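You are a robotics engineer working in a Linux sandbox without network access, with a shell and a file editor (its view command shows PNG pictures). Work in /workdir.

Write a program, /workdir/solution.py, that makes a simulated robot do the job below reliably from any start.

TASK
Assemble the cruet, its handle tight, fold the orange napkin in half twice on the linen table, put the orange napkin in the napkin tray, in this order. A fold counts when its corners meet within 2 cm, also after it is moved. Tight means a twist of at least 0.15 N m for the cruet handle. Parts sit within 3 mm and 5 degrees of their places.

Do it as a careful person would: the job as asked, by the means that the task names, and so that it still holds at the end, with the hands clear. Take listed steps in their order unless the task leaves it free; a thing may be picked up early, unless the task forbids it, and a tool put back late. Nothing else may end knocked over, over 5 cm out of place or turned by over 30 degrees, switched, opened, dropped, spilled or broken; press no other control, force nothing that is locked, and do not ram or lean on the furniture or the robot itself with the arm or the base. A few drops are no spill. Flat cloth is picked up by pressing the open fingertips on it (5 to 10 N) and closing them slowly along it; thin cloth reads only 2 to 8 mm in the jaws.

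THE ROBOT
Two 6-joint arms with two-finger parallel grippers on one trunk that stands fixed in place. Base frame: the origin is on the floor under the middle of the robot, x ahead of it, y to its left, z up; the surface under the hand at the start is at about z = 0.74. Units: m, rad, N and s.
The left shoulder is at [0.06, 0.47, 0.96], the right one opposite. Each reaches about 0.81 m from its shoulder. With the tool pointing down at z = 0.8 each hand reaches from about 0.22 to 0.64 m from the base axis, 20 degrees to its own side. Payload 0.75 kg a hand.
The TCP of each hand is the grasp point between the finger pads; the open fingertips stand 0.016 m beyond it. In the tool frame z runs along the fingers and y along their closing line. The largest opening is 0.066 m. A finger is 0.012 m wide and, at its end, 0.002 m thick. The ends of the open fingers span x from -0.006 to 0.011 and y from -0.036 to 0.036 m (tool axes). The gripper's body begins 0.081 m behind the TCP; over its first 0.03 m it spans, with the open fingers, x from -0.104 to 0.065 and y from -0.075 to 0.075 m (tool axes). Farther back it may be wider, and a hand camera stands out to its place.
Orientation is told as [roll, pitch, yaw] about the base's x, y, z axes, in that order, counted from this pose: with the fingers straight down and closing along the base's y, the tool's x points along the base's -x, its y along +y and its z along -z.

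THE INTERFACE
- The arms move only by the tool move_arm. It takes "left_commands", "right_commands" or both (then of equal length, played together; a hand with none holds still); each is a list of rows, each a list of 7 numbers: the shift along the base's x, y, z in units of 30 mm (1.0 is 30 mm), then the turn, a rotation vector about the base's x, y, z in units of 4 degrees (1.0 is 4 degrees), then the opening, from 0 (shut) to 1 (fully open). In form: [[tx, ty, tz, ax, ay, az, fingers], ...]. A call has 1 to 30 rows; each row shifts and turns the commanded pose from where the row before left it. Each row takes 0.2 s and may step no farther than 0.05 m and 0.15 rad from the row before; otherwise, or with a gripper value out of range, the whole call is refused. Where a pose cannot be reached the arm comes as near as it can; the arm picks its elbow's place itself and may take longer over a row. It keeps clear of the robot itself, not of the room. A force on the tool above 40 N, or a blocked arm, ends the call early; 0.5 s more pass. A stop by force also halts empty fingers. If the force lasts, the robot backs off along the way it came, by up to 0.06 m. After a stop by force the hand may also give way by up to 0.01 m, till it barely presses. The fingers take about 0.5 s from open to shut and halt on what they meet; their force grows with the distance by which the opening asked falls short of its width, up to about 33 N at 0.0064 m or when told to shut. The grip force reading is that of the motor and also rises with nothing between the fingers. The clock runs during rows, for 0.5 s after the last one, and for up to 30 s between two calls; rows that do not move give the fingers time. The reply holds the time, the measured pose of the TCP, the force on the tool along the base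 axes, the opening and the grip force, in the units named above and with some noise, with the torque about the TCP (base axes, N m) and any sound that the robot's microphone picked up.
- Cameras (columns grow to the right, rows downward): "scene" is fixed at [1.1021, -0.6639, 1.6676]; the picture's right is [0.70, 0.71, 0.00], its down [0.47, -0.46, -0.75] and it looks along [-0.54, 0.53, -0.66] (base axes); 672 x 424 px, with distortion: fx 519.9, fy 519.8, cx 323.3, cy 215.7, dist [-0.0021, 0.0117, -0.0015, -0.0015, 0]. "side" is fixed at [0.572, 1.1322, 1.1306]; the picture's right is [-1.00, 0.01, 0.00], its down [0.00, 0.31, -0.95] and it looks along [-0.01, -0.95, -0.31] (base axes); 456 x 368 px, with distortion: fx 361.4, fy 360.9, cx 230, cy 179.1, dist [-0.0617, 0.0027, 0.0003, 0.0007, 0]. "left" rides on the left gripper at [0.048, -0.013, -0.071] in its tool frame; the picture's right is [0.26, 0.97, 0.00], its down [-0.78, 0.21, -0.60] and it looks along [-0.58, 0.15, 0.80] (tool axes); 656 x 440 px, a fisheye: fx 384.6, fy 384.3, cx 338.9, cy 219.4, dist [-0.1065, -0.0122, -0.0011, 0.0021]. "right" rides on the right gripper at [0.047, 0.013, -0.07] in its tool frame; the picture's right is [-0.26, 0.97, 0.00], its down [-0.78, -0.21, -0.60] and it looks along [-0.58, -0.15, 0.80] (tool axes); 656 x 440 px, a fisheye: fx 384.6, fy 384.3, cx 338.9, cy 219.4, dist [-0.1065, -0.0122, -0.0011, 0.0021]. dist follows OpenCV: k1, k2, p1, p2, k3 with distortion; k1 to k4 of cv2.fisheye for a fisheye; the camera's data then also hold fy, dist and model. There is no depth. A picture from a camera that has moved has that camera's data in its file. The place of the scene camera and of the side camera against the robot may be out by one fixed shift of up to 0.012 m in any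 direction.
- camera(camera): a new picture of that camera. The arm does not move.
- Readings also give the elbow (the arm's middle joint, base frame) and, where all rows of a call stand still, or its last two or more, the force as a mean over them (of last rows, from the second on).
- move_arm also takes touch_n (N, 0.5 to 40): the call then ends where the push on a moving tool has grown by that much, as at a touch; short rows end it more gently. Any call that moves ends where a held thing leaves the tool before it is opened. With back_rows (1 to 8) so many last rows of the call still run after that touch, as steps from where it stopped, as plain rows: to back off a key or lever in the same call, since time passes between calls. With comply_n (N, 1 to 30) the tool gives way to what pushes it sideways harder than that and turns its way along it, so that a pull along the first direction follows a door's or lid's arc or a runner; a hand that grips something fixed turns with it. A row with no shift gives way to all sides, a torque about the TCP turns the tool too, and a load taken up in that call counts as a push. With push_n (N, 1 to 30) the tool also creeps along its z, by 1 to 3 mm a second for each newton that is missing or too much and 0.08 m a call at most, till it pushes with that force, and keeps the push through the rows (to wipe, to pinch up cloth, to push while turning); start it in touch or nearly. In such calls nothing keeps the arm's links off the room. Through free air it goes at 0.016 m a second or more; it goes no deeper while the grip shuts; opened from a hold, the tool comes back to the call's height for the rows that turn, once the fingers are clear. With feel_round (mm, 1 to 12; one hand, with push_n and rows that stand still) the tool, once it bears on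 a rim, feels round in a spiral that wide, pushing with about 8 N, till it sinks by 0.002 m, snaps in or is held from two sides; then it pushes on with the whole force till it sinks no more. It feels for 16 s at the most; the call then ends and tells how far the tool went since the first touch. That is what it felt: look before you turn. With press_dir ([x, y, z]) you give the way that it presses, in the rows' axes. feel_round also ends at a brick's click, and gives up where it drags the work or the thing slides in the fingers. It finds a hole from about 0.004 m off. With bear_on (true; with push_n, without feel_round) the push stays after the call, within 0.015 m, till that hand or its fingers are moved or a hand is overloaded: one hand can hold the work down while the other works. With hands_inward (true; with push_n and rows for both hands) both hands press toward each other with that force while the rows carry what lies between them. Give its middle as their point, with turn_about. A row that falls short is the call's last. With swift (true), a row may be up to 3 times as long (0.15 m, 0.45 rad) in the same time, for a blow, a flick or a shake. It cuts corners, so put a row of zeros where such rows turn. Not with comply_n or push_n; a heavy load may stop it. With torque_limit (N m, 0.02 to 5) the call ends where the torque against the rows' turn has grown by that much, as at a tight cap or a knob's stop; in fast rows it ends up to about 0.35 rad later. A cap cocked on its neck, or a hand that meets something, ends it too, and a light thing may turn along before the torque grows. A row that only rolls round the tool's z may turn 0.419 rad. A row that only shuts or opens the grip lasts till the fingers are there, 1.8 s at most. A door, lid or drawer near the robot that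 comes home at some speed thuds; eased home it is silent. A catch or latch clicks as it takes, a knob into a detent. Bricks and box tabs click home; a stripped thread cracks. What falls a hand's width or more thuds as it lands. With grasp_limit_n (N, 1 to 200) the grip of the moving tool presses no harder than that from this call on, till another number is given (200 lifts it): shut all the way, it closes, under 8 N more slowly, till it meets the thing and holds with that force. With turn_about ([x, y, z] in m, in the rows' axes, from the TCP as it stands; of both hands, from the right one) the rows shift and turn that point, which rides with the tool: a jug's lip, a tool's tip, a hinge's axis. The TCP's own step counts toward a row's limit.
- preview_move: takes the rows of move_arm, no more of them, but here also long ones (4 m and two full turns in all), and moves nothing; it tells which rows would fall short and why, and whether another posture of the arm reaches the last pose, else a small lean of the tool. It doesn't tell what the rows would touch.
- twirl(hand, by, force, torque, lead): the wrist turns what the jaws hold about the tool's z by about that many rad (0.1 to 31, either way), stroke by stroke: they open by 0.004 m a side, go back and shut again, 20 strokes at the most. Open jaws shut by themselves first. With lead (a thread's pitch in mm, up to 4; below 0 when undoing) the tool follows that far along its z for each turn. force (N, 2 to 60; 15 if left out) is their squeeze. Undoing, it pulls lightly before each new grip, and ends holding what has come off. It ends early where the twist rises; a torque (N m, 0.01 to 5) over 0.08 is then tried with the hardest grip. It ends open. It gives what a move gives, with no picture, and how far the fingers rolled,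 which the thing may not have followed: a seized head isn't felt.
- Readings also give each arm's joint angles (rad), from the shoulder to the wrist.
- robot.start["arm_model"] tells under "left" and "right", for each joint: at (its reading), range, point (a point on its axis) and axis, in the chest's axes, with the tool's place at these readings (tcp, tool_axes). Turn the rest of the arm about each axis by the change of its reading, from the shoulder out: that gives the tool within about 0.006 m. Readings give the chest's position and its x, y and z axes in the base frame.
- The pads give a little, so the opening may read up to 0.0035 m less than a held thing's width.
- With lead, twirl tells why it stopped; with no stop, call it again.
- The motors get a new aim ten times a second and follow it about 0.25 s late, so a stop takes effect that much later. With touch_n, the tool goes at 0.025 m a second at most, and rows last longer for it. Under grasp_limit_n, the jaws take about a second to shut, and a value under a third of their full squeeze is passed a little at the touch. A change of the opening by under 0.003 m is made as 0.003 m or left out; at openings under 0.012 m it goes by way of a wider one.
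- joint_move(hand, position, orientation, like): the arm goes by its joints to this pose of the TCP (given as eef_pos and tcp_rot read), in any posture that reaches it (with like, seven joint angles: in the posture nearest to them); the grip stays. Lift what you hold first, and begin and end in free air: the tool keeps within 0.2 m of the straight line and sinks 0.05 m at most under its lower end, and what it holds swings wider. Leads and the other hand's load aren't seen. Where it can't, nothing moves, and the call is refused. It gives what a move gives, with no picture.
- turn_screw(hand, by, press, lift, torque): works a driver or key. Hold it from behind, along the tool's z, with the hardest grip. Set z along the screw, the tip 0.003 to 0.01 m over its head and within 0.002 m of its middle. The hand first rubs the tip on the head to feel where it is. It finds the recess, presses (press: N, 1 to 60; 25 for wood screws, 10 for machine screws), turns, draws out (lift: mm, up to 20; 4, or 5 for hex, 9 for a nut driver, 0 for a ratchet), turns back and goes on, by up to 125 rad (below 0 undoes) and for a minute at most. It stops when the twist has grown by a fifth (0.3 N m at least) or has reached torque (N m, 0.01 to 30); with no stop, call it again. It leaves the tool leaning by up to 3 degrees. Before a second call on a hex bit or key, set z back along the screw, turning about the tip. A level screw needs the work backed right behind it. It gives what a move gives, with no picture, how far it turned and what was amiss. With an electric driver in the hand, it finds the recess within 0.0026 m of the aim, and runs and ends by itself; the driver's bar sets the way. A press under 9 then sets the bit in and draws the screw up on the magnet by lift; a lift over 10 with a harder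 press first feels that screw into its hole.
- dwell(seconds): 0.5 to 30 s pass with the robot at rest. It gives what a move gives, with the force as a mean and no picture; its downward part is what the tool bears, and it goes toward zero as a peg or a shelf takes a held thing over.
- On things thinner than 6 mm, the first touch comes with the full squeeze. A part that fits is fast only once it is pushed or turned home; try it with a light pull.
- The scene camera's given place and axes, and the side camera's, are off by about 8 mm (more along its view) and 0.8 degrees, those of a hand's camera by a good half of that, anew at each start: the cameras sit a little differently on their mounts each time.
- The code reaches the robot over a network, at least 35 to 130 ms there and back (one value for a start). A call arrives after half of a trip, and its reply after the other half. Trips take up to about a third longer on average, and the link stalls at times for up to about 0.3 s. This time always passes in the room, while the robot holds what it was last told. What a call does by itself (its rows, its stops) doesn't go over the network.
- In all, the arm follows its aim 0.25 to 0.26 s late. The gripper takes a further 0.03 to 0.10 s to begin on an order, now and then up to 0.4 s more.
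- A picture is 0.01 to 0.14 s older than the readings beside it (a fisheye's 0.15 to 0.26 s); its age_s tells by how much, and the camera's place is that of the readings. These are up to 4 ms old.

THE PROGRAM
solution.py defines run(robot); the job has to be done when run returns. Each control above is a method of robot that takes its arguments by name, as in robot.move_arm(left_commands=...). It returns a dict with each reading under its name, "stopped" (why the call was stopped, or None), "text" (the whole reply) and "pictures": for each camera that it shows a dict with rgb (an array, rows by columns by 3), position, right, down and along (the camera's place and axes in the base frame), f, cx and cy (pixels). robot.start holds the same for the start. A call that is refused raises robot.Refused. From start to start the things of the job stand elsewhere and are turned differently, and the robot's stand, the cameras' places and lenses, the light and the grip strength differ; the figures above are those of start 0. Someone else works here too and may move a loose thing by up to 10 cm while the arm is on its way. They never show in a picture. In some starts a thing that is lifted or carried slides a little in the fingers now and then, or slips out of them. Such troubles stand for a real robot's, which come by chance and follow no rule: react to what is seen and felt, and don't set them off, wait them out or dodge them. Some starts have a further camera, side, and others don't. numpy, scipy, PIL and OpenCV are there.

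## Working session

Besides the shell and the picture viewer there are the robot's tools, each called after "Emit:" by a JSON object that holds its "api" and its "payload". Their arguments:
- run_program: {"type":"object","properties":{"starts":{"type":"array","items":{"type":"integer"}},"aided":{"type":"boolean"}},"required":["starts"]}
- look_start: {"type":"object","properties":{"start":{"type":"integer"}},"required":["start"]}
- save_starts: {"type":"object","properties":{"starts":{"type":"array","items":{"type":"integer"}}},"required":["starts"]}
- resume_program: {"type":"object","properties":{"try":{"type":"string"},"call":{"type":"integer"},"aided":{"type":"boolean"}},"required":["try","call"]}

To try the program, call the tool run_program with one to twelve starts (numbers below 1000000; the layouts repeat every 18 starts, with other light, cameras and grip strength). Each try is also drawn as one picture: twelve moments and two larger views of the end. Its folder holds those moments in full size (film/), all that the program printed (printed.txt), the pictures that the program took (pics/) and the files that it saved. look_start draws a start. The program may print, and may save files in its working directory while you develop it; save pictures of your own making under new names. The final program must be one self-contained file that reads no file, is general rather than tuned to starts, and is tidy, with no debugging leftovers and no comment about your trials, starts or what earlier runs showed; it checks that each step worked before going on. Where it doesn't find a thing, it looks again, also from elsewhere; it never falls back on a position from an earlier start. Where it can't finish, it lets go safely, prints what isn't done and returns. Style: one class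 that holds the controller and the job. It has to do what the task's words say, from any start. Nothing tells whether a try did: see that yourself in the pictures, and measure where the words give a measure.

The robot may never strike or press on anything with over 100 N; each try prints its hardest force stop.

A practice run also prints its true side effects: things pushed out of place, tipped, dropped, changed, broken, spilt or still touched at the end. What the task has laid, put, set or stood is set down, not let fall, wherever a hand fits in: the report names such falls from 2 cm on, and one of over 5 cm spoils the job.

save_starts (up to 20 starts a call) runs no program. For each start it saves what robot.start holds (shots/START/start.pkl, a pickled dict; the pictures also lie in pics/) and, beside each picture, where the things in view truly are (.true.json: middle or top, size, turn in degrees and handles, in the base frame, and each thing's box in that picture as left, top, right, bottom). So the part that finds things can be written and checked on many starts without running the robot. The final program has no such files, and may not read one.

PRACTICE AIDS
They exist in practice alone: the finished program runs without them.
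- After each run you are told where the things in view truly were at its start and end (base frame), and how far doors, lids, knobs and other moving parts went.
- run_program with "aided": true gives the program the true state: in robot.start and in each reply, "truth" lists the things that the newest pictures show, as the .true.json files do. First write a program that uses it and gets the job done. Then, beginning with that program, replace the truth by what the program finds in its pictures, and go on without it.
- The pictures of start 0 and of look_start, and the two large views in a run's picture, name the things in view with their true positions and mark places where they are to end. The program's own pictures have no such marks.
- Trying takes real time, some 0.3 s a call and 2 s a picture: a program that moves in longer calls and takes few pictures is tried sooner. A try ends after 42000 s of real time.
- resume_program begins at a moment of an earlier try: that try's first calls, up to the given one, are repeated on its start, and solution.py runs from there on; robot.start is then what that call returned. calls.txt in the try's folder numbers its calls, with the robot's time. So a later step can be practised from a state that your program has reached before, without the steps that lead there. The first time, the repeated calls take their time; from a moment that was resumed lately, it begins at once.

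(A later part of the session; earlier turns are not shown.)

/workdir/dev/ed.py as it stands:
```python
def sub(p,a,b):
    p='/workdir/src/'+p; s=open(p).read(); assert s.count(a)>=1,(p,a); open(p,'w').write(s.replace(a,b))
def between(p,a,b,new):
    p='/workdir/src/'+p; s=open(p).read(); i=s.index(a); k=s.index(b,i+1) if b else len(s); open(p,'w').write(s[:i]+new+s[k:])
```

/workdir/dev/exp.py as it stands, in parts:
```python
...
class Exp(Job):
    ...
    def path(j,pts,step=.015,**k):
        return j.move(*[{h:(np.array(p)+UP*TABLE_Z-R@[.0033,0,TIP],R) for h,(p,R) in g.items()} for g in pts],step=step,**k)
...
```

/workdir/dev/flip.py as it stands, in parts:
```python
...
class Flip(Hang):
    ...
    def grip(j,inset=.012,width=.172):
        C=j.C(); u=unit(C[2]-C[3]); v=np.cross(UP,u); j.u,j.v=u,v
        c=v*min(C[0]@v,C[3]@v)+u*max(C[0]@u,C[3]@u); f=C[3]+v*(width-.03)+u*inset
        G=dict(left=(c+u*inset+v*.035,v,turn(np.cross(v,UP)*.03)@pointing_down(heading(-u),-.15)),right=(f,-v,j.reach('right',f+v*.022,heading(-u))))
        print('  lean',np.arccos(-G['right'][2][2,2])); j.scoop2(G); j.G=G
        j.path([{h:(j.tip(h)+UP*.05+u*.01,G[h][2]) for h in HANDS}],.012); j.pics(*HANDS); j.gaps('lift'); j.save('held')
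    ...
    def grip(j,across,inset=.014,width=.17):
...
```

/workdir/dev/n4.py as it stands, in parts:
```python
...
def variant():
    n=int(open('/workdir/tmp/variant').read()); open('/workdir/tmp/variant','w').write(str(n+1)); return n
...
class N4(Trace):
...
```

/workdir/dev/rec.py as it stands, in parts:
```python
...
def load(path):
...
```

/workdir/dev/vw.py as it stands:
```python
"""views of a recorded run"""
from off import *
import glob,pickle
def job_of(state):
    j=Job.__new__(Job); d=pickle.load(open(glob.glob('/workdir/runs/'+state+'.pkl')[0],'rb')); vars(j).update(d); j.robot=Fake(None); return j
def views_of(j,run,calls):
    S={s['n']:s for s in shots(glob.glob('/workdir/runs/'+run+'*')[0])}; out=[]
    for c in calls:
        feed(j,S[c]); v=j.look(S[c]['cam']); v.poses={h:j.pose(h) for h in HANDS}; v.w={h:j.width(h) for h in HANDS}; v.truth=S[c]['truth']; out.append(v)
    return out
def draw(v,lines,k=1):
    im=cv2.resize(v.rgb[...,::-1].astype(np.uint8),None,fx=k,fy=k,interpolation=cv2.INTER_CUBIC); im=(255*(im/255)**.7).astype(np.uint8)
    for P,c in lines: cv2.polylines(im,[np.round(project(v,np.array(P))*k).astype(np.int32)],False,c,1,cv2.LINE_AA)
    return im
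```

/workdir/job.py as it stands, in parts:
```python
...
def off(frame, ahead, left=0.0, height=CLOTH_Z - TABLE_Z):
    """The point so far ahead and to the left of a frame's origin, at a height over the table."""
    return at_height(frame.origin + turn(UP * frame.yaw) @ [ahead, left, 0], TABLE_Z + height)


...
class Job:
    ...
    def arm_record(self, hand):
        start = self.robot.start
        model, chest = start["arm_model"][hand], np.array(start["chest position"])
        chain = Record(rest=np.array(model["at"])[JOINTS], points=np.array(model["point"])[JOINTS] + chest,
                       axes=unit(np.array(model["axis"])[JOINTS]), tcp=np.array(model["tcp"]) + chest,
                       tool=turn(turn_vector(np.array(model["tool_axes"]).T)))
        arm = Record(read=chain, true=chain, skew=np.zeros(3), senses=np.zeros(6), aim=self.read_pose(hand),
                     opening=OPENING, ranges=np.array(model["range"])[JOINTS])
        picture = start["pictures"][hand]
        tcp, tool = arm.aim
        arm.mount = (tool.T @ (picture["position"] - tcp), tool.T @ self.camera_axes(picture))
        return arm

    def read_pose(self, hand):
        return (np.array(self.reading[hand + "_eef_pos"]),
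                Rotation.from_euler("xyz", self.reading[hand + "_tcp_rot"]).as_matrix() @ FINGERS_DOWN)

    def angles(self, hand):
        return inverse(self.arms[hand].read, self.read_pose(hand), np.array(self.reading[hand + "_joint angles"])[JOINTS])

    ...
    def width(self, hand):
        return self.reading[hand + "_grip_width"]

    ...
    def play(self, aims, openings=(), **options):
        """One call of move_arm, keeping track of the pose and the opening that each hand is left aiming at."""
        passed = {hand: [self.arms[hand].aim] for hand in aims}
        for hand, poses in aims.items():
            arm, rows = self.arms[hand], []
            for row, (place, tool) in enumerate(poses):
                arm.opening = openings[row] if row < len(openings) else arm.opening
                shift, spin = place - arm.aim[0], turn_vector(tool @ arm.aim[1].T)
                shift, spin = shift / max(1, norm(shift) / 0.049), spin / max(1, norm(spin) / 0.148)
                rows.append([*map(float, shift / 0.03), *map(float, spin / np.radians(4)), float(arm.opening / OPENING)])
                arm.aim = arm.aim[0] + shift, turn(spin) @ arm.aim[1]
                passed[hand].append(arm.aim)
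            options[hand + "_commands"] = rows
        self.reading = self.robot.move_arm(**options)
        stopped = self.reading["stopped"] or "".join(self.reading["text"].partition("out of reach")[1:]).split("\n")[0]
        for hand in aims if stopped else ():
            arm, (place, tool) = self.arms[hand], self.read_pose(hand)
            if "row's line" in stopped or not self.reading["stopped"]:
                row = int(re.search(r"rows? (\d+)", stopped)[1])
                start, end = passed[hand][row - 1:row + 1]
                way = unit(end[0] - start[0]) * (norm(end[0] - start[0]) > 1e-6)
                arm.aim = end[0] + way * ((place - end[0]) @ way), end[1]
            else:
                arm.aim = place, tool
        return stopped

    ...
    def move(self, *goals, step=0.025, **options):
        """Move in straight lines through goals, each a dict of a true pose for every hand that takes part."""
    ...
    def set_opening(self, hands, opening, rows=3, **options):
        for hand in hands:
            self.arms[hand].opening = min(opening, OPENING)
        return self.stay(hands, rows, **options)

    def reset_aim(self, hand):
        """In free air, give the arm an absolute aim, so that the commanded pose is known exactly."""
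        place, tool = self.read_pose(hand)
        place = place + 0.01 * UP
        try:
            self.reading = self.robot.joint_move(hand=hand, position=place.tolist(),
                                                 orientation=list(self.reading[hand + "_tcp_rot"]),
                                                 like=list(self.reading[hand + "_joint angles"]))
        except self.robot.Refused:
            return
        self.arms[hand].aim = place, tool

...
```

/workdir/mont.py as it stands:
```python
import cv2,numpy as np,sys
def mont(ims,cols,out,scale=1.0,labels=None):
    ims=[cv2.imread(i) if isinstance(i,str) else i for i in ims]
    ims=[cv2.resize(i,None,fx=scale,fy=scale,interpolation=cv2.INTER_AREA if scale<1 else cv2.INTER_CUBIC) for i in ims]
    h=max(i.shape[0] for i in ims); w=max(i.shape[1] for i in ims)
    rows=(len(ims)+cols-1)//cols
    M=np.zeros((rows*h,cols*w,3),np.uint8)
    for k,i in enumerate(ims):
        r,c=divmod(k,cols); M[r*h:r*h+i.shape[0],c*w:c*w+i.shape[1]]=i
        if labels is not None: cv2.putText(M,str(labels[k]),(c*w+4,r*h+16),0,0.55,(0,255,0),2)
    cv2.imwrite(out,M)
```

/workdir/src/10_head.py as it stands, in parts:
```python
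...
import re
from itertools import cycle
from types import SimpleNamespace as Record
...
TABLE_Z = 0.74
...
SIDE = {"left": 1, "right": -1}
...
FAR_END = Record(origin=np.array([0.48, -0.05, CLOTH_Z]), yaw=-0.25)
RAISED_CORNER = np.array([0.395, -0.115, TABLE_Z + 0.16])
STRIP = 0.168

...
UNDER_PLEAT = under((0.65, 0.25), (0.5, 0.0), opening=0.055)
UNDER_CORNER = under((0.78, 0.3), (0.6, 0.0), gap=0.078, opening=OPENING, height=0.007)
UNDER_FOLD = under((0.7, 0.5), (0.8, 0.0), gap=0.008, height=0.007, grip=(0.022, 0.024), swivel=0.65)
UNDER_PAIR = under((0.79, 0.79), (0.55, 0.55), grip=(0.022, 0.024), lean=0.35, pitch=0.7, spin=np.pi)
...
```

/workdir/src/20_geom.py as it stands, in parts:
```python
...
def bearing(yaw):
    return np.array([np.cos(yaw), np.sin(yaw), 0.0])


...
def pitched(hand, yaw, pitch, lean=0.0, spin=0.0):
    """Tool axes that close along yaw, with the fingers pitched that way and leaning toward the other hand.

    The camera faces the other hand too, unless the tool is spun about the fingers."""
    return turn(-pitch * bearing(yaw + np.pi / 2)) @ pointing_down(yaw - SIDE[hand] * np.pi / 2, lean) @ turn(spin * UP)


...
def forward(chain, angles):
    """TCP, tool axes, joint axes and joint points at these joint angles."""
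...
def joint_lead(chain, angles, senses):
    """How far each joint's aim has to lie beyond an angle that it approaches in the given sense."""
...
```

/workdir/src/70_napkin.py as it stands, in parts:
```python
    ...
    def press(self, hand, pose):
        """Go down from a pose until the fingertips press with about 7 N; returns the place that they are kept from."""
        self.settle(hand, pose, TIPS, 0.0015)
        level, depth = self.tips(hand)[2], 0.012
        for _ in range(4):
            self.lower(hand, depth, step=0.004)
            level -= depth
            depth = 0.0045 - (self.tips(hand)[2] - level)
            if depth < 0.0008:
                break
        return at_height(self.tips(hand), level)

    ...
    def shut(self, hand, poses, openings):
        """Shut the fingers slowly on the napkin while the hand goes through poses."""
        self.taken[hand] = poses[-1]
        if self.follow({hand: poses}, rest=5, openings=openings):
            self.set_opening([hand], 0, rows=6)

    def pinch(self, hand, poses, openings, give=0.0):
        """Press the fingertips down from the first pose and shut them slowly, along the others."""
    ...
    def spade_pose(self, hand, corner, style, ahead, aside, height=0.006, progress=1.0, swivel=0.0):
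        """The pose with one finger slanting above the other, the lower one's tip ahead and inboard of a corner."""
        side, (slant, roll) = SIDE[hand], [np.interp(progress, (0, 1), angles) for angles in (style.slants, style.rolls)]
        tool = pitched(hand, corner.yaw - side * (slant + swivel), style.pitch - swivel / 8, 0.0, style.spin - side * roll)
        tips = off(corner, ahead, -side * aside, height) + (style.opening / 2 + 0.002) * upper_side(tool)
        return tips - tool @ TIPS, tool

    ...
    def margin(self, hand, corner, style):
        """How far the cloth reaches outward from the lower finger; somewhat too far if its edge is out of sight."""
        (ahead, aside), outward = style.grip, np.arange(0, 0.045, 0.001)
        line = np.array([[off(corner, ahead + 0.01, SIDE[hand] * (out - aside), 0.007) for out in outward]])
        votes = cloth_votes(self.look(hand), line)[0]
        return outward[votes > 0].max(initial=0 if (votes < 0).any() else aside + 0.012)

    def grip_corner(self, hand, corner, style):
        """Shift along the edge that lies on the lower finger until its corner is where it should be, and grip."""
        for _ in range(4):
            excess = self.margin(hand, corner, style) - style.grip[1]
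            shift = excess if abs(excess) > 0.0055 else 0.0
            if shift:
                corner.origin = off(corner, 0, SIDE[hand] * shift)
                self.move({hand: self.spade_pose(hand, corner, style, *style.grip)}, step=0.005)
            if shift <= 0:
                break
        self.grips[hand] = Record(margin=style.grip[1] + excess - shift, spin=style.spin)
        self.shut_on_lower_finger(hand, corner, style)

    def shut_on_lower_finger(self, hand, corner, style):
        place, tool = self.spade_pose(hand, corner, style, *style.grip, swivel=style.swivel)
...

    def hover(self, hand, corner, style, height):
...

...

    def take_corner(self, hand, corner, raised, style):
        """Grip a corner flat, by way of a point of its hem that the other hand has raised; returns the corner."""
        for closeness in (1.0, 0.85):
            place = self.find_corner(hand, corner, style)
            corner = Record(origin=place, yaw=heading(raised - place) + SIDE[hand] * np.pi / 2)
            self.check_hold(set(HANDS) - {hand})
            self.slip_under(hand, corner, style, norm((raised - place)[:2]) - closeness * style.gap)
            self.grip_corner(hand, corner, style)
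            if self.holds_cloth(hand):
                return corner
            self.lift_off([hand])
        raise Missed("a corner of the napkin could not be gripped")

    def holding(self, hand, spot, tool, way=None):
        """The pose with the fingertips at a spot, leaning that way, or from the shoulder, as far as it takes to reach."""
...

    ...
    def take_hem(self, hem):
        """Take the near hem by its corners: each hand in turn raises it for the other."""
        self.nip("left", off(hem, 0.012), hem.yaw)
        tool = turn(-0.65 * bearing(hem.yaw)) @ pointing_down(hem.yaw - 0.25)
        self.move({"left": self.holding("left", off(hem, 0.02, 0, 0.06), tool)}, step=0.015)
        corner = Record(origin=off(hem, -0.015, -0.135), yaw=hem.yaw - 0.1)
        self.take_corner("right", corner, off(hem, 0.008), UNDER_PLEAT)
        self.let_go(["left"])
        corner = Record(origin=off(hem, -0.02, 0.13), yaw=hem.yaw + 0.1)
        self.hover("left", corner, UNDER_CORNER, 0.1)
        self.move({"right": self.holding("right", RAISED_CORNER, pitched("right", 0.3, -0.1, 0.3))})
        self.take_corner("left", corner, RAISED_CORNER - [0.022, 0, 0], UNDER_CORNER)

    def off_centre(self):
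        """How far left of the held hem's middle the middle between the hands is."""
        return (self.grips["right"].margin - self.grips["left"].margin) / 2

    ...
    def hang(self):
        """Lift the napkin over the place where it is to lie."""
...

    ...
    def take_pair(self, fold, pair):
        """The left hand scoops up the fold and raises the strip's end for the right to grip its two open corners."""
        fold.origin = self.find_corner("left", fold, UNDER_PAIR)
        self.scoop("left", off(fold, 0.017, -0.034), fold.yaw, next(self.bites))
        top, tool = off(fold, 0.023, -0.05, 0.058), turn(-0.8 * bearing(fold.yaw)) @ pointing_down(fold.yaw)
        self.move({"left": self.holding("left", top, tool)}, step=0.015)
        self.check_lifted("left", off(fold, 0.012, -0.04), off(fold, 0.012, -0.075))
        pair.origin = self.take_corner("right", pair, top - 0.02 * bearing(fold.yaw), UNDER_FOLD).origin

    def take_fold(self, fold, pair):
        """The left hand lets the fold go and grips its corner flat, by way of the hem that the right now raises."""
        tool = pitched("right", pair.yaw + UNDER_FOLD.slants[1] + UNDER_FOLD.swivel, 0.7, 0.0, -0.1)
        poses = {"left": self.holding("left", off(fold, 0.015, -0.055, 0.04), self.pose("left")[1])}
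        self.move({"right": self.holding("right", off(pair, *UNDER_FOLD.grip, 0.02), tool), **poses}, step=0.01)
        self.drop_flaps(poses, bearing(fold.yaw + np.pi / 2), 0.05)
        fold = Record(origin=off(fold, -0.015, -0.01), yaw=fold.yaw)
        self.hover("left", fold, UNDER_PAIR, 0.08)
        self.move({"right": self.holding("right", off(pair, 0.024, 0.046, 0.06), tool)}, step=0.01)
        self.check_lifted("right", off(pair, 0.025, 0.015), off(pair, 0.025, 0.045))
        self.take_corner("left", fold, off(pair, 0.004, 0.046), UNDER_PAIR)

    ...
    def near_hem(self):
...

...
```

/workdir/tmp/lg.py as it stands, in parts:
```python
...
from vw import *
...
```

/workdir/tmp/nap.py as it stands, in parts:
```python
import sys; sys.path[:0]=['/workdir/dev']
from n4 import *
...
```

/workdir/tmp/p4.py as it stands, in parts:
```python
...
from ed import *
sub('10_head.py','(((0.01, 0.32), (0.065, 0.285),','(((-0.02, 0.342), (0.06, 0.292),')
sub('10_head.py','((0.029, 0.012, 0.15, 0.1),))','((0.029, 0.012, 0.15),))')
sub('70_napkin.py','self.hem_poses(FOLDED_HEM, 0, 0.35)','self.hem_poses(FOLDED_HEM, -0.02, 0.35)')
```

View /workdir/tmp/m.png

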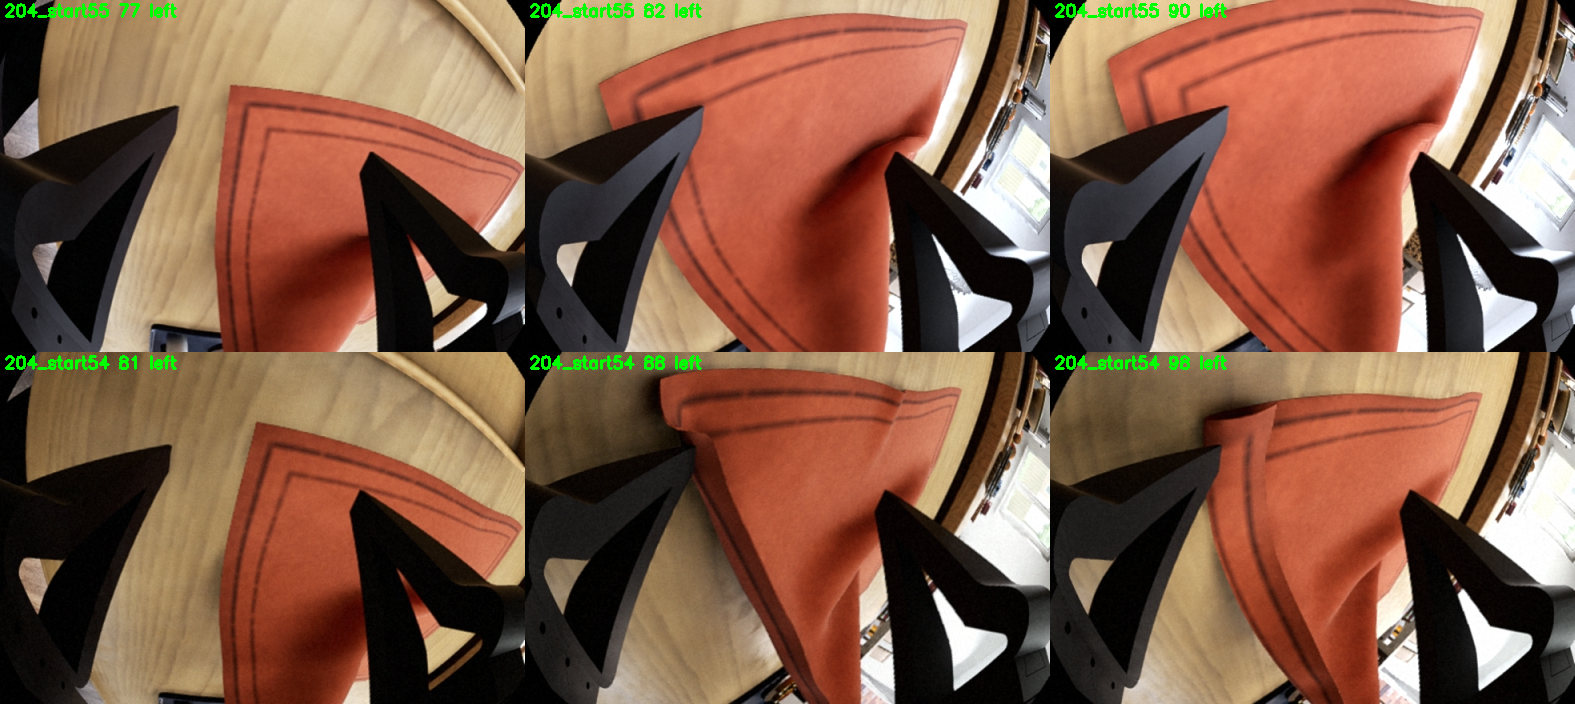

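```bash
cd /workdir && python3 tmp/lg.py 204_start54 36 70 lr; rm -f tmp/m.png; python3 tmp/pick.py 3 0.7 204_start54:54s,54l,67r,70r,72r,75s; for d in runs/18[69]* runs/20[014]*; do echo $d $(grep -m2 "\] margin" $d/out.txt | sed 's/tip//;s/margin//' | cut -c6-) $(grep -m1 "^span" $d/out.txt); done | cut -c6-
```

```text
37 l4 [524,141,18] F[0,0,4] w15.2 r4 [529,-133,18] F[-3,-1,2] w15.2 
38 l6 [523,140,7] F[-6,6,3] w15.2 
39 l6 [526,138,11] F[2,-1,4] w15.2 
40 l5 [526,138,0] F[-1,1,6] w15.2 
41 l2 [527,137,0] F[2,-1,8] w15.2 
42 r6 [529,-135,7] F[-8,-6,3] w15.2 
43 r6 [531,-130,11] F[0,0,3] w15.2 
44 r6 [531,-131,11] F[4,1,3] w15.2 
45 r5 [531,-130,2] F[-1,-1,7] w15.2 
46 r2 [531,-130,2] F[10,6,9] w15.2 
47 l21 [611,117,2] F[1,-2,4] w15.2 r21 [609,-131,3] F[-17,-7,12] w15.0 
48 l7 [613,117,75] F[1,-1,-5] w15.2 r7 [610,-130,76] F[1,1,-6] w15.2 
49 l11 [301,242,217] F[7,-6,0] w15.2 r11 [301,-240,219] F[9,6,1] w15.2 
55 l13 [371,1,71] F[-9,15,0] w44.2 
58 l4 [369,1,14] F[2,-1,3] w44.2 
59 l6 [368,2,10] F[0,-2,4] w44.2 
60 l6 [369,1,9] F[0,0,3] w44.2 
61 l5 [370,1,0] F[-2,3,7] w44.2 
62 l2 [370,1,0] F[-8,12,10] w44.3 
63 l12 [369,3,1] F[3,-5,0] w1.7 
65 l8 [378,2,61] F[8,-10,-5] w1.7 
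66 r7 [341,-147,61] F[-5,-9,3] w66.0 
68 r9 [361,-29,24] F[-3,-8,6] w55.0 
69 r14 [386,-116,29] F[4,7,-8] w55.0 
186_start31 27 moved 0 [26,24,7] 1[7,-5,22] 24 moved -12 [26,-25,8] 0[11,10,25] span 321 w[18,15] l 0[6,0,-31] r 1[17,1,-27]
186_start32 24 moved 2 [26,23,6] 1[4,14,26] 21 moved -31 [25,-24,8] 0[20,4,20] span 331 w[15,15] l 0[18,3,-15] r 1[1,1,-26]
186_start33
186_start35 28 moved 0 [26,25,8] 1[9,-6,21] 23 moved 0 [25,-24,9] 0[7,9,25] span 314 w[15,13] l 0[14,2,-33] r 1[19,1,-27]
186_start36 28 moved 0 [25,24,7] 1[14,-7,19] 22 moved -12 [25,-25,8] 0[14,3,22] span 309 w[16,13] l 0[18,0,-27] r 1[22,2,-27]
186_start37 28 moved 0 [25,24,8] 1[16,-9,22] 22 moved -12 [25,-26,8] 0[16,2,22] span 321 w[15,15] l 0[2,-1,-29] r 1[25,3,-30]
186_start38 25 moved 0 [25,25,8] 1[8,-15,20] 21 moved -24 [24,-25,8] 0[12,-6,20] span 312 w[19,15] l 0[19,-11,-21] r 1[17,5,-31]
186_start39 28 moved 0 [24,25,7] 1[13,-4,22] 19 moved -12 [25,-25,8] 0[14,6,25] span 324 w[14,15] l 0[7,5,-30] r 1[13,2,-33]
189_start33 27 moved 0 [24,24,8] 1[9,-12,20] 28 moved 0 [24,-24,8] 0[10,8,21] span 314 w[15,15] l 0[12,-7,-30] r 1[21,6,-31]
189_start40 26 moved 0 [26,24,8] 1[13,-6,23] 22 moved -24 [24,-25,8] 0[10,2,15] span 309 w[17,13] l 0[22,-1,-23] r 1[17,0,-29]
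189_start41 28 moved 0 [25,24,7] 1[10,-8,20] 25 moved -26 [25,-25,7] 0[13,6,7] span 306 w[15,14] l 0[27,-5,-11] r 1[12,2,-30]
189_start42 29 moved 0 [26,24,8] 1[11,-6,22] 22 moved -12 [26,-26,8] 0[14,5,20] span 306 w[16,13] l 0[21,-2,-27] r 1[17,5,-31]
189_start43 24 moved 6 [25,24,8] 1[12,1,24] 25 moved -8 [26,-25,7] 0[10,11,22] span 321 w[14,14] l 0[10,0,-30] r 1[13,1,-28]
189_start44 24 moved 8 [25,25,8] 1[15,-1,24] 23 moved -13 [24,-26,8] 0[13,1,21] span 323 w[12,14] l 0[13,-4,-15] r 1[14,4,-29]
189_start45 21 moved 7 [26,26,8] 1[13,-1,25] 22 moved -28 [26,-25,7] 0[18,0,18] span 322 w[18,14] l 0[13,-2,-16] r 1[15,5,-29]
189_start46 19 moved 12 [25,24,7] 1[16,2,26] 21 moved -12 [24,-25,8] 0[10,-1,23] span 325 w[16,16] l 0[14,-5,-17] r 1[15,3,-25]
200_start47 23 moved 6 [25,26,9] 1[14,-1,25] 24 moved -12 [25,-25,8] 0[16,8,20] span 320 w[13,13] l 0[10,3,-33] r 1[17,2,-30]
200_start48 24 moved 4 [26,22,6] 1[11,7,26] 25 moved -9 [24,-23,8] 0[12,7,22] span 329 w[15,15] l 0[9,0,-29] r 1[6,2,-28]
200_start49 25 moved 0 [26,25,8] 1[10,-6,25] 24 moved -11 [24,-24,7] 0[9,8,20] span 314 w[15,12] l 0[20,-4,-27] r 1[10,-1,-29]
200_start50 29 moved 0 [25,24,8] 1[10,-5,21] 24 moved -8 [23,-24,7] 0[12,7,23] span 317 w[17,15] l 0[10,2,-32] r 1[20,4,-28]
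200_start51 27 moved 0 [25,24,8] 1[11,-10,22] 23 moved -9 [24,-24,7] 0[7,2,20] span 316 w[13,13] l 0[9,-4,-29] r 1[19,5,-30]
200_start52 22 moved 0 [24,24,9] 1[7,-7,19] 23 moved 0 [25,-25,7] 0[11,16,20] span 308 w[14,14] l 0[19,1,-29] r 1[17,2,-27]
200_start53 27 moved 0 [26,24,8] 1[11,-6,21] 23 moved -12 [25,-25,7] 0[12,7,22] span 320 w[18,13] l 0[9,2,-30] r 1[19,2,-26]
200_start54 24 moved 3 [25,22,6] 1[12,9,27] 25 moved -8 [25,-25,6] 0[14,7,22] span 327 w[13,16] l 0[8,1,-32] r 1[7,1,-30]
201_start41 23 moved 6 [24,26,6] 1[9,0,22] 24 moved -24 [26,-25,9] 0[16,3,19] span 316 w[17,14] l 0[19,-4,-24] r 1[14,3,-27]
201_start47 29 moved 0 [24,26,8] 1[12,-7,19] 19 moved -12 [25,-26,8] 0[15,1,24] span 319 w[13,13] l 0[7,3,-29] r 1[22,4,-28]
201_start50 28 moved 0 [26,25,8] 1[10,-5,22] 25 moved -8 [23,-24,8] 0[10,9,22] span 318 w[17,14] l 0[10,3,-32] r 1[20,4,-28]
201_start51 26 moved 0 [25,25,7] 1[10,-9,21] 23 moved -8 [23,-24,8] 0[9,3,20] span 311 w[18,13] l 0[19,-5,-24] r 1[17,5,-31]
201_start52 23 moved 0 [24,24,7] 1[8,-10,18] 23 moved 0 [26,-25,9] 0[13,15,21] span 303 w[16,16] l 0[26,-2,-29] r 1[14,3,-30]
201_start54 24 moved 4 [25,21,5] 1[14,6,24] 24 moved -9 [25,-25,7] 0[14,6,23] span 329 w[14,17] l 0[5,2,-30] r 1[8,1,-27]
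204_start50 29 moved 0 [26,25,9] 1[10,-6,20] 25 moved -7 [24,-25,8] 0[11,9,22] span 316 w[17,15] l 0[11,2,-32] r 1[20,4,-28]
204_start52 22 moved 0 [25,24,8] 1[7,-6,20] 24 moved -1 [25,-22,6] 0[17,-8,32] span 320 w[19,16] l 0[4,0,-29] r 1[13,7,-33]
204_start54 24 moved 2 [26,22,6] 1[11,12,26] 29 moved -24 [25,-25,7] 0[21,10,8] span 320 w[17,12] l 0[20,2,38] r 1[22,0,-13]
204_start55 26 moved 0 [23,22,6] 1[20,-9,13] 22 moved -12 [25,-26,15] 0[3,-8,1]
204_start56 23 moved 7 [24,26,8] 1[10,-5,23] 27 moved -12 [25,-25,8] 0[8,5,18] span 313 w[17,14] l 0[22,-12,-21] r 1[15,5,-29]
204_start57 28 moved 0 [25,24,7] 1[9,-3,22] 21 moved -24 [25,-25,7] 0[18,6,16] span 308 w[17,14] l 0[20,4,-26] r 1[15,1,-30]
```

View /workdir/tmp/m.png

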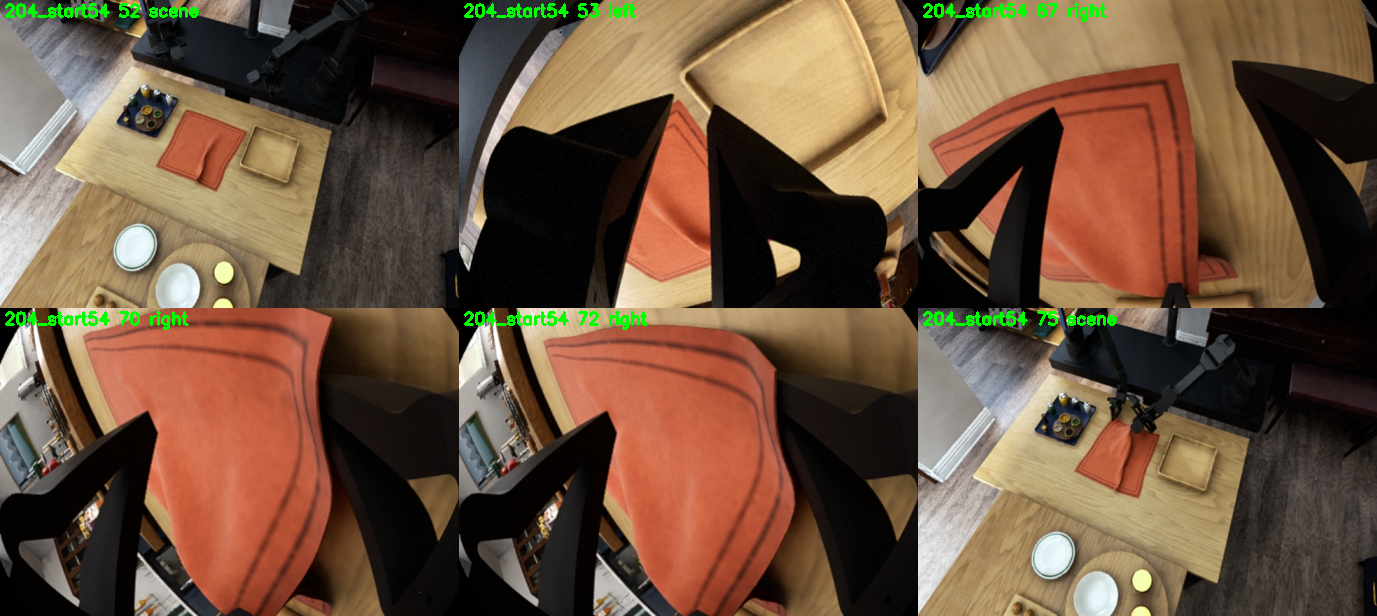

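```bash
cd /workdir && A=""; for r in 189_start41 186_start32 189_start45 204_start57 189_start44 186_start35; do n=$(grep -m2 "\] margin" runs/$r/out.txt | tail -1 | sed 's/\[\([0-9]*\)\].*/\1/'); f=$(grep -m2 "\] fit " runs/$r/out.txt | tail -1 | sed 's/\[\([0-9]*\)\].*/\1/'); A="$A $r:$((f+3))l,${n}l"; done; rm -f tmp/m.png; python3 tmp/pick.py 4 0.6 $A; for d in runs/18[69]* runs/20[014]*; do echo $d $(grep -B1 -m1 "SAVED take" $d/out.txt | head -1| sed 's/.*found//;s/size.*fill//;s/err.*//') $(grep -m2 "\] fit " $d/out.txt | tail -1 | sed 's/.*moved//;s/true.*//') $(grep -m2 "\] margin" $d/out.txt | tail -1 | sed 's/tip [^ ]*//;s/.*moved//'); done | cut -c6-
```

```text
186_start31 [[362,162],[362,-192],[710,-170],[706,140]] 0.88 [-10,10] 0 -12 0[11,10,25]
186_start32 [[354,150],[372,-202],[708,-196],[702,138]] 0.91 [-2,14] -25 -31 0[20,4,20]
186_start33
186_start35 [[352,152],[362,-200],[674,-206],[700,130]] 0.92 [-7,28] -100 0 0[7,9,25]
186_start36 [[364,172],[354,-182],[700,-172],[704,140]] 0.93 [-15,-2] 75 -12 0[14,3,22]
186_start37 [[352,150],[362,-198],[694,-192],[706,142]] 0.92 [-3,10] 25 -12 0[16,2,22]
186_start38 [[352,150],[362,-198],[706,-184],[710,142]] 0.93 [-5,11] 0 -24 0[12,-6,20]
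186_start39 [[354,158],[356,-194],[700,-182],[708,140]] 0.89 [-4,8] -25 -12 0[14,6,25]
189_start33 [[358,172],[354,-182],[698,-172],[704,140]] 0.86 [-17,-8] 25 0 0[10,8,21]
189_start40 [[354,160],[358,-192],[706,-174],[704,146]] 0.94 [-2,8] 0 -24 0[10,2,15]
189_start41 [[352,154],[356,-198],[700,-178],[700,146]] 0.91 [-1,14] -25 -26 0[13,6,7]
189_start42 [[356,154],[370,-196],[718,-170],[704,150]] 0.89 [-13,8] 25 -12 0[14,5,20]
189_start43 [[360,182],[352,-174],[698,-170],[706,150]] 0.88 [-6,-4] 25 -8 0[10,11,22]
189_start44 [[348,154],[358,-202],[678,-204],[698,142]] 0.94 [6,13] -25 -13 0[13,1,21]
189_start45 [[344,144],[364,-212],[710,-190],[696,150]] 0.93 [4,13] 25 -28 0[18,0,18]
189_start46 [[362,162],[356,-192],[682,-206],[712,144]] 0.91 [2,10] 25 -12 0[10,-1,23]
200_start47 [[358,166],[356,-186],[694,-184],[710,140]] 0.89 [-5,8] 25 -12 0[16,8,20]
200_start48 [[362,178],[358,-180],[702,-178],[712,146]] 0.88 [1,12] 0 -9 0[12,7,22]
200_start49 [[356,158],[360,-192],[710,-170],[702,138]] 0.92 [-5,8] 0 -11 0[9,8,20]
200_start50 [[352,156],[356,-196],[698,-188],[698,146]] 0.91 [-8,12] 25 -8 0[12,7,23]
200_start51 [[362,172],[354,-184],[704,-176],[716,140]] 0.87 [-7,2] 50 -9 0[7,2,20]
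200_start52 [[358,174],[354,-182],[702,-168],[712,138]] 0.84 [-11,-2] 25 0 0[11,16,20]
200_start53 [[350,150],[362,-202],[696,-236],[702,138]] 0.87 [1,15] -25 -12 0[12,7,22]
200_start54 [[358,174],[356,-176],[702,-176],[708,148]] 0.88 [3,12] 0 -8 0[14,7,22]
201_start41 [[350,152],[358,-200],[704,-180],[702,144]] 0.91 [-2,12] 25 -24 0[16,3,19]
201_start47 [[360,170],[356,-186],[704,-176],[710,138]] 0.87 [-19,-9] 50 -12 0[15,1,24]
201_start50 [[346,154],[362,-200],[702,-186],[694,146]] 0.93 [-3,11] -25 -8 0[10,9,22]
201_start51 [[360,168],[354,-188],[704,-176],[708,138]] 0.87 [-17,-9] 75 -8 0[9,3,20]
201_start52 [[358,170],[358,-186],[706,-168],[704,142]] 0.86 [-17,-6] 25 0 0[13,15,21]
201_start54 [[358,176],[356,-174],[702,-172],[706,144]] 0.87 [3,12] -25 -9 0[14,6,23]
204_start50 [[348,152],[368,-202],[698,-190],[700,142]] 0.92 [-6,13] -25 -7 0[11,9,22]
204_start52 [[358,174],[354,-184],[706,-174],[702,152]] 0.88 [-17,-6] 25 -1 0[17,-8,32]
204_start54 [[360,176],[356,-174],[704,-172],[708,146]] 0.88 [4,10] 0 -24 0[21,10,8]
204_start55 [[352,154],[364,-198],[704,-186],[706,144]] 0.92 [-9,-8] 75 -12 0[3,-8,1]
204_start56 [[350,150],[360,-202],[686,-200],[704,144]] 0.92 [2,12] 0 -12 0[8,5,18]
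204_start57 [[350,154],[358,-196],[698,-184],[698,140]] 0.93 [-2,12] 0 -24 0[18,6,16]
```

View /workdir/tmp/m.png

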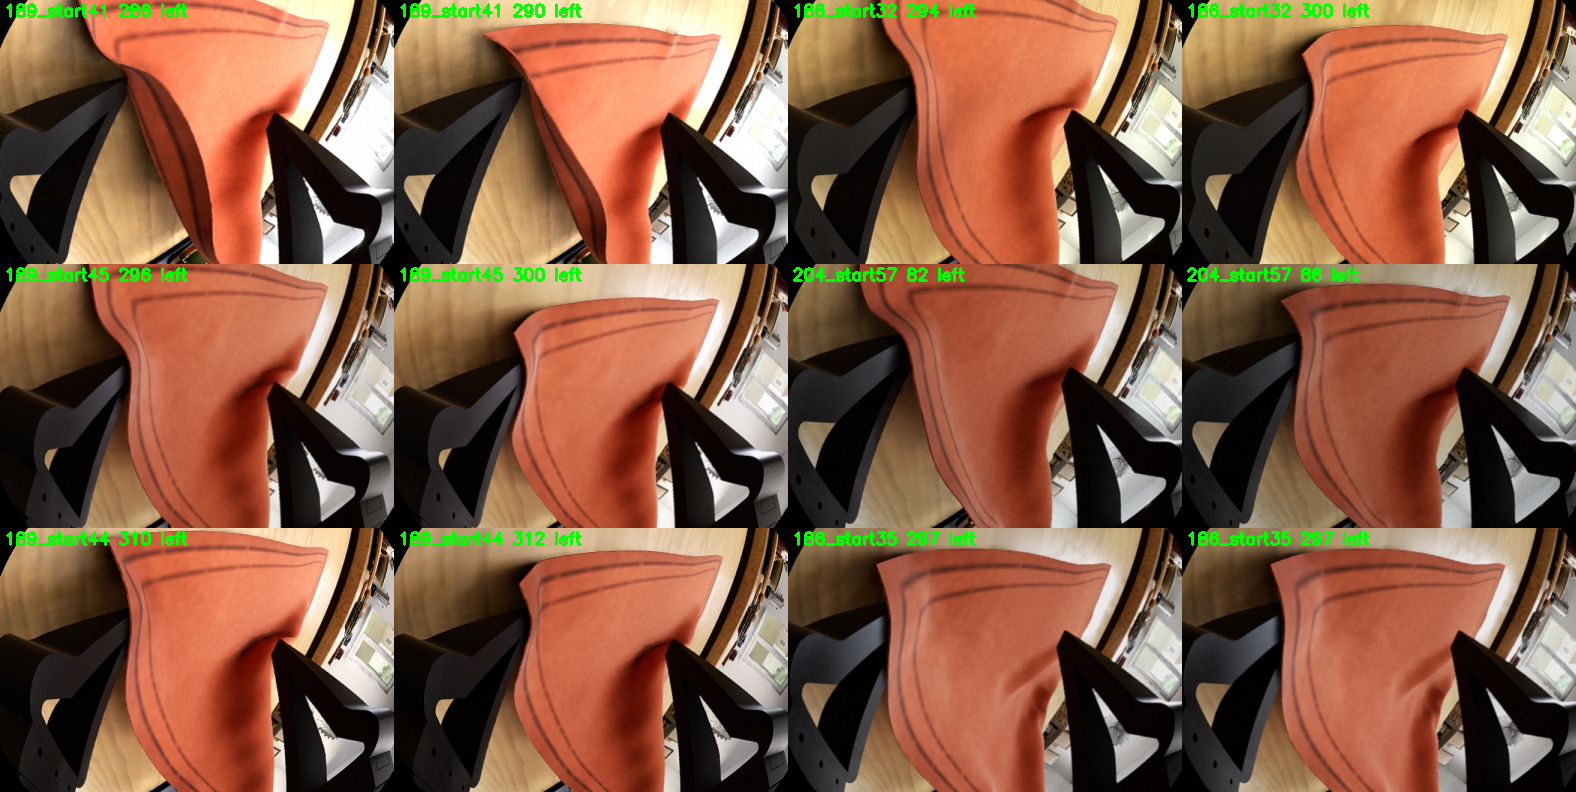

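```bash
cd /workdir && cat > tmp/ao.py <<'E'
import sys,re; sys.path[:0]=['/workdir/dev','/workdir']
from vw import *
def i(v): return str(np.round(np.array(v)*1e3).astype(int).tolist()).replace(', ',',')
d='runs/204_start55'; j=job_of('204_start55/take'); h='left'; arm=j.arms[h]; aim=None
for name,kw,q in load(d):
    if name=='joint_move' and kw['hand']==h: aim=np.array(kw['position'])
    if name=='move_arm' and h+'_commands' in kw and aim is not None:
        j.reading=q; aim=aim+np.array(kw[h+'_commands'])[:,:3].sum(0)*.03; a=j.angles(h)
        if 54<=q['n']<=78: print(q['n'],'aim-read',i(aim-j.read_pose(h)[0]),'sag',i(forward(arm.read,a+joint_lead(arm.read,a,0*a))[0]-j.read_pose(h)[0]),q['stopped'])
        if q['stopped']: aim=j.read_pose(h)[0]
E
python3 tmp/ao.py; grep -l "held thing left" runs/1[4-9]*/out.txt runs/2*/out.txt | tr '\n' ' '; echo; grep -h -A3 "shut w\[0,[0-9]*\] l\|shut w\[[0-9]*,0\] r" runs/1[4-9]*/out.txt runs/20[0-3]*/out.txt | cut -c1-110 | head -40
```

```text
54 aim-read [2,-6,12] sag [3,-4,19] None
57 aim-read [0,-4,6] sag [4,-6,19] None
58 aim-read [2,-7,11] sag [4,-6,20] None
59 aim-read [1,-6,8] sag [4,-6,20] None
60 aim-read [1,-5,7] sag [4,-6,20] None
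61 aim-read [-2,-1,1] sag [4,-6,20] stopped in row 6 (left hand): the held thing left the tool; the commanded pose is now the measured one
62 aim-read [0,0,0] sag [4,-6,20] None
64 aim-read [2,3,8] sag [3,-4,18] None
72 aim-read [2,3,7] sag [3,-4,18] None
73 aim-read [1,3,13] sag [2,-2,18] None
74 aim-read [-4,1,-4] sag [2,-3,10] None
76 aim-read [0,-1,-8] sag [3,-4,11] None
78 aim-read [-4,-4,-4] sag [3,-6,17] None
runs/142_start30/out.txt runs/143_start20/out.txt runs/154_start22/out.txt runs/154_start26/out.txt runs/178_start20/out.txt runs/178_start26/out.txt runs/178_start30/out.txt runs/189_start45/out.txt runs/191_start6/out.txt runs/197_start26/out.txt runs/200_start51/out.txt runs/204_start55/out.txt 
[260] shut w[0,152] l 
[261] FAIL set_down the napkin is not in the fingers
SAVED cruet call 263
[269] found [[342,138],[360,-208],[694,-200],[692,150]] size [360,357] yaw 0.02 fill 0.96 err [9,3,1,3]
--
[507] shut w[26,0] r 0[-61,-15,5]
[511] fit 0.91 moved [2,23] -500 true 3[1,-2]
  ** [512] out of reach, approached as far as the arm can: row 10 (row 10: the arm would meet the robot's body
[514] margin 29 moved 0 tip [14,22,7] 0[-11,57,20] 3[7,16,1]
--
[516] shut w[26,0] r 0[-53,-17,1]
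Stopped because a corner of the napkin could not be gripped. Not done: its second fold, putting it in the napk
[518] FAIL set_down a corner of the napkin could not be gripped
  ** [519] stopped in row 5 (left hand): the force on the tool passed its limit at 40 N (the readings are from
--
[267] shut w[19,0] r 
[271] fit 1.06 moved [-2,4] -50 true 1[1,-2]
[276] margin 23 moved 12 tip [17,27,6] 1[9,-1,14]
[277] shut w[19,19] r 1[20,5,-20]
--
[379] shut w[0,404] l 
the napkin is not in the fingers
[383] shut [[312,-52,1],[633,-204,2],[638,-207,1],[315,-68,1]] w[0,404] l[381,41,23] r[315,56,30]
[386] up [[312,-52,1],[633,-204,2],[638,-207,1],[315,-68,1]] w[0,404] l[359,15,71] r[315,60,33]
--
[409] shut w[0,404] l 
the napkin is not in the fingers
[413] shut [[312,-52,1],[633,-204,2],[638,-207,1],[315,-68,1]] w[0,404] l[385,67,17] r[313,72,48]
[416] up [[312,-52,1],[633,-204,2],[638,-207,1],[315,-68,1]] w[0,404] l[360,16,71] r[313,72,48]
--
[334] shut w[19,0] r 
[338] fit 1.10 moved [0,-2] 100 true 0[3,17] 3[3,-6]
[343] margin 24 moved 0 tip [21,22,7] 0[18,7,19] 3[4,-6,1]
[345] shut w[19,15] r 0[-18,11,-17]
--
[323] shut w[0,399] l 
--
[311] shut w[0,146] l 
[312] FAIL set_down the napkin is not in the fingers
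SAVED cruet call 314
```

```bash
cd /workdir && python3 - <<'E'
import sys; sys.path[:0]=['dev']
from ed import *
f='70_napkin.py'
sub(f,'''            self.set_opening([hand], 0, rows=6)
''','''            self.set_opening([hand], 0, rows=6)
            self.reset_aim(hand)
''')
sub(f,'else aside + 0.012)','else aside + 0.009)')
between(f,'        for _ in range(4):\n            excess','        self.shut_on_lower_finger(hand, corner, style)\n\n','''        for _ in range(5):
            excess = self.margin(hand, corner, style) - style.grip[1]
            shift = 0.0 if -0.0125 < excess < 0.0055 else excess
            if shift:
                corner.origin = off(corner, 0, SIDE[hand] * shift)
                self.move({hand: self.spade_pose(hand, corner, style, *style.grip)}, step=0.005)
            if shift <= 0:
                break
        self.grips[hand] = Record(margin=style.grip[1] + excess - shift, spin=style.spin)
''')
sub(f,'''    def take_corner(self, hand, corner, raised, style):
        """Grip a corner flat, by way of a point of its hem that the other hand has raised; returns the corner."""
        for closeness in (1.0, 0.85):''','''    def take_corner(self, hand, corner, style, raised_points):
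        """Grip a corner flat, by way of the point of its hem that the other hand raises for each try."""
        for closeness, raised in zip((1.0, 0.85), raised_points):''')
sub(f,'self.take_corner("right", corner, off(hem, 0.008), UNDER_PLEAT)','self.take_corner("right", corner, UNDER_PLEAT, repeat(off(hem, 0.008)))')
between(f,'        corner = Record(origin=off(hem, -0.02, 0.13), yaw=hem.yaw + 0.1)','    def off_centre','''        corner = Record(origin=off(hem, -0.035, 0.12), yaw=hem.yaw + 0.14)
        self.hover("left", corner, UNDER_CORNER, 0.1)
        self.take_corner("left", corner, UNDER_CORNER, self.raise_corner(hem))

    def raise_corner(self, hem):
        """Hold the right corner up so that the hem hangs taut from it, farther out each time."""
        for aside in (0.14, 0.17):
            spot = off(hem, 0.04, self.grips["right"].margin - aside, 0.16)
            self.move({"right": self.holding("right", spot, pitched("right", 0.3, -0.1, 0.3))})
            yield spot - 0.022 * bearing(hem.yaw)

''')
sub(f,'self.take_corner("right", pair, top - 0.02 * bearing(fold.yaw), UNDER_FOLD).origin','self.take_corner("right", pair, UNDER_FOLD, repeat(top - 0.02 * bearing(fold.yaw))).origin')
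sub(f,'self.take_corner("left", fold, off(pair, 0.004, 0.046), UNDER_PAIR)','self.take_corner("left", fold, UNDER_PAIR, repeat(off(pair, 0.004, 0.046)))')
sub('10_head.py','RAISED_CORNER = np.array([0.395, -0.115, TABLE_Z + 0.16])\n','')
sub('10_head.py','from itertools import cycle','from itertools import cycle, repeat')
sub('10_head.py','gap=0.078','gap=0.074')
E
cat dev/ed.py; ./build.sh; sed -n '/def grip_corner/,/def shut_on_lower/p;/def take_hem/,/def off_centre/p' src/70_napkin.py
cat > solution.py <<'E'
import sys; sys.path[:0]=['/workdir/dev']
from n4 import *
def run(robot):
    j=N4(robot,['204_start54/take','204_start55/take'][variant()]); hem=j.near_hem()
    j.take_hem(hem); j.hang()
E
echo 0 > tmp/variant; ls runs/204_start54/*.pkl; cat dev/exp.py | head -40
```

```text
def sub(p,a,b):
    p='/workdir/src/'+p; s=open(p).read(); assert s.count(a)>=1,(p,a); open(p,'w').write(s.replace(a,b))
def between(p,a,b,new):
    p='/workdir/src/'+p; s=open(p).read(); i=s.index(a); k=s.index(b,i+1) if b else len(s); open(p,'w').write(s[:i]+new+s[k:])
    def grip_corner(self, hand, corner, style):
        """Shift along the edge that lies on the lower finger until its corner is where it should be, and grip."""
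        for _ in range(5):
            excess = self.margin(hand, corner, style) - style.grip[1]
            shift = 0.0 if -0.0125 < excess < 0.0055 else excess
            if shift:
                corner.origin = off(corner, 0, SIDE[hand] * shift)
                self.move({hand: self.spade_pose(hand, corner, style, *style.grip)}, step=0.005)
            if shift <= 0:
                break
        self.grips[hand] = Record(margin=style.grip[1] + excess - shift, spin=style.spin)
        self.shut_on_lower_finger(hand, corner, style)

    def shut_on_lower_finger(self, hand, corner, style):
    def take_hem(self, hem):
        """Take the near hem by its corners: each hand in turn raises it for the other."""
        self.nip("left", off(hem, 0.012), hem.yaw)
        tool = turn(-0.65 * bearing(hem.yaw)) @ pointing_down(hem.yaw - 0.25)
        self.move({"left": self.holding("left", off(hem, 0.02, 0, 0.06), tool)}, step=0.015)
        corner = Record(origin=off(hem, -0.015, -0.135), yaw=hem.yaw - 0.1)
        self.take_corner("right", corner, UNDER_PLEAT, repeat(off(hem, 0.008)))
        self.let_go(["left"])
        corner = Record(origin=off(hem, -0.035, 0.12), yaw=hem.yaw + 0.14)
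        self.hover("left", corner, UNDER_CORNER, 0.1)
        self.take_corner("left", corner, UNDER_CORNER, self.raise_corner(hem))

    def raise_corner(self, hem):
        """Hold the right corner up so that the hem hangs taut from it, farther out each time."""
        for aside in (0.14, 0.17):
            spot = off(hem, 0.04, self.grips["right"].margin - aside, 0.16)
            self.move({"right": self.holding("right", spot, pitched("right", 0.3, -0.1, 0.3))})
            yield spot - 0.022 * bearing(hem.yaw)

    def off_centre(self):
runs/204_start54/cruet.pkl
runs/204_start54/fold1.pkl
runs/204_start54/fold2.pkl
runs/204_start54/hang.pkl
runs/204_start54/held2.pkl
runs/204_start54/log.pkl
runs/204_start54/pair.pkl
runs/204_start54/take.pkl
runs/204_start54/two.pkl
"""dev helpers for experiments"""
import sys; sys.path[:0]=['/workdir/dev','/workdir']
from rec import Rec
import pickle,glob
from job import *
np.set_printoptions(precision=3,suppress=True,linewidth=200)
def leaning(hand,p,closing,lean):
    """closing: yaw of closing line (0 = along y); lean about the closing line, + = fingers point along +x of that yaw"""
    return turn(UP*closing)@turn([0,-lean,0])@FINGERS_DOWN
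class Exp(Job):
    def __init__(s,robot,state=None):
        sys.stdout=open('out.txt','w',buffering=1)
        if state and robot.start['t']>0:
            s.robot=Rec(robot); d=pickle.load(open(glob.glob('/workdir/runs/'+state+'.pkl')[0],'rb')); s.robot.n=d.pop('n'); vars(s).update(d)
        else: super().__init__(Rec(robot))
    def save(s,tag):
        pickle.dump(dict({k:v for k,v in vars(s).items() if k not in('robot','sightings','bites') and not callable(v)},n=s.robot.n,sightings=[]),open(f'{tag}.pkl','wb')); print('SAVED',tag,'call',s.robot.n)
    def calibrate_arms(s):
        r=super().calibrate_arms(); print('calib',r,*[np.degrees(a.read.rest-a.true.rest).round(1) for a in s.arms.values()],[(v.camera[0],len(n)) for v,n,_ in s.sightings]); return r
    def sh(s,l,hands=HANDS):
        r=s.reading
        print(f'[{s.robot.n}]',l,'t',r['t'],r['stopped'] or '',*[f"{h[0].upper()} {s.pose(h)[0]} F{r[h+'_wrist_force']} w{r[h+'_grip_width']} g{r[h+'_grasp_force']}" for h in hands],
              *[x for x in r['text'].split('\n') if not x.startswith(('left_','right_','chest','t:','left joints allow','right joints allow','stopped'))])
    def pics(s,*cams):
        for c in cams: s.robot.camera(camera=c)
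    def nap(s,l=''):
        s.robot.camera(camera='scene'); t=s.robot.true('orange napkin')
        print('   napkin',l,(np.array(t['own_corners'])*1000-[0,0,740]).round().astype(int).tolist(),{k:v for k,v in t.items() if k not in('name','box','corners','own_corners','centre')})
        return np.array(t['own_corners'])
    def pinch0(j,goals,w=.04,n=7):
        H=list(goals)
        def at(z): return {h:(at_height(p,TABLE_Z+z)-R[:,2]*TIP,R) for h,(p,R) in goals.items()}
        for h in H: j.arms[h].opening=w
        j.move(at(.12),at(.04)); j.move(at(.006),step=.008)
        j.stay(H,8,push_n=n); j.sh('push',H); j.pics(*H)
        rows=[[0]*6+[x/OPENING] for x in np.linspace(w,0,8)]+[[0]*7]*2
        j.reading=j.robot.move_arm(push_n=n,**{h+'_commands':rows for h in H})
        for h in H: j.arms[h].opening=0; j.arms[h].aim=j.read_pose(h)
        j.sh('shut',H); j.pics(*H)
    def tips(j,goals,step=.015):
```

```bash
cd /workdir && cat >> dev/n4.py <<'E'
    def fresh(j,n):
        j.robot.n=n; j.reading=j.robot.start
        for h in HANDS: j.arms[h].opening=j.width(h); j.reset_aim(h)
        return j
E
cat > solution.py <<'E'
import sys; sys.path[:0]=['/workdir/dev']
from n4 import *
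class Y(N4):
    def raise_corner(j,hem):
        g=super().raise_corner(hem)
        if variant(): next(g); job.UNDER_CORNER.gap*=.85
        return g
def run(robot):
    j=Y(robot,'204_start54/take').fresh(54); hem=j.near_hem()
    j.take_hem(hem); j.hang()
E
echo 0 > tmp/variant
```

```text
(no output)
```

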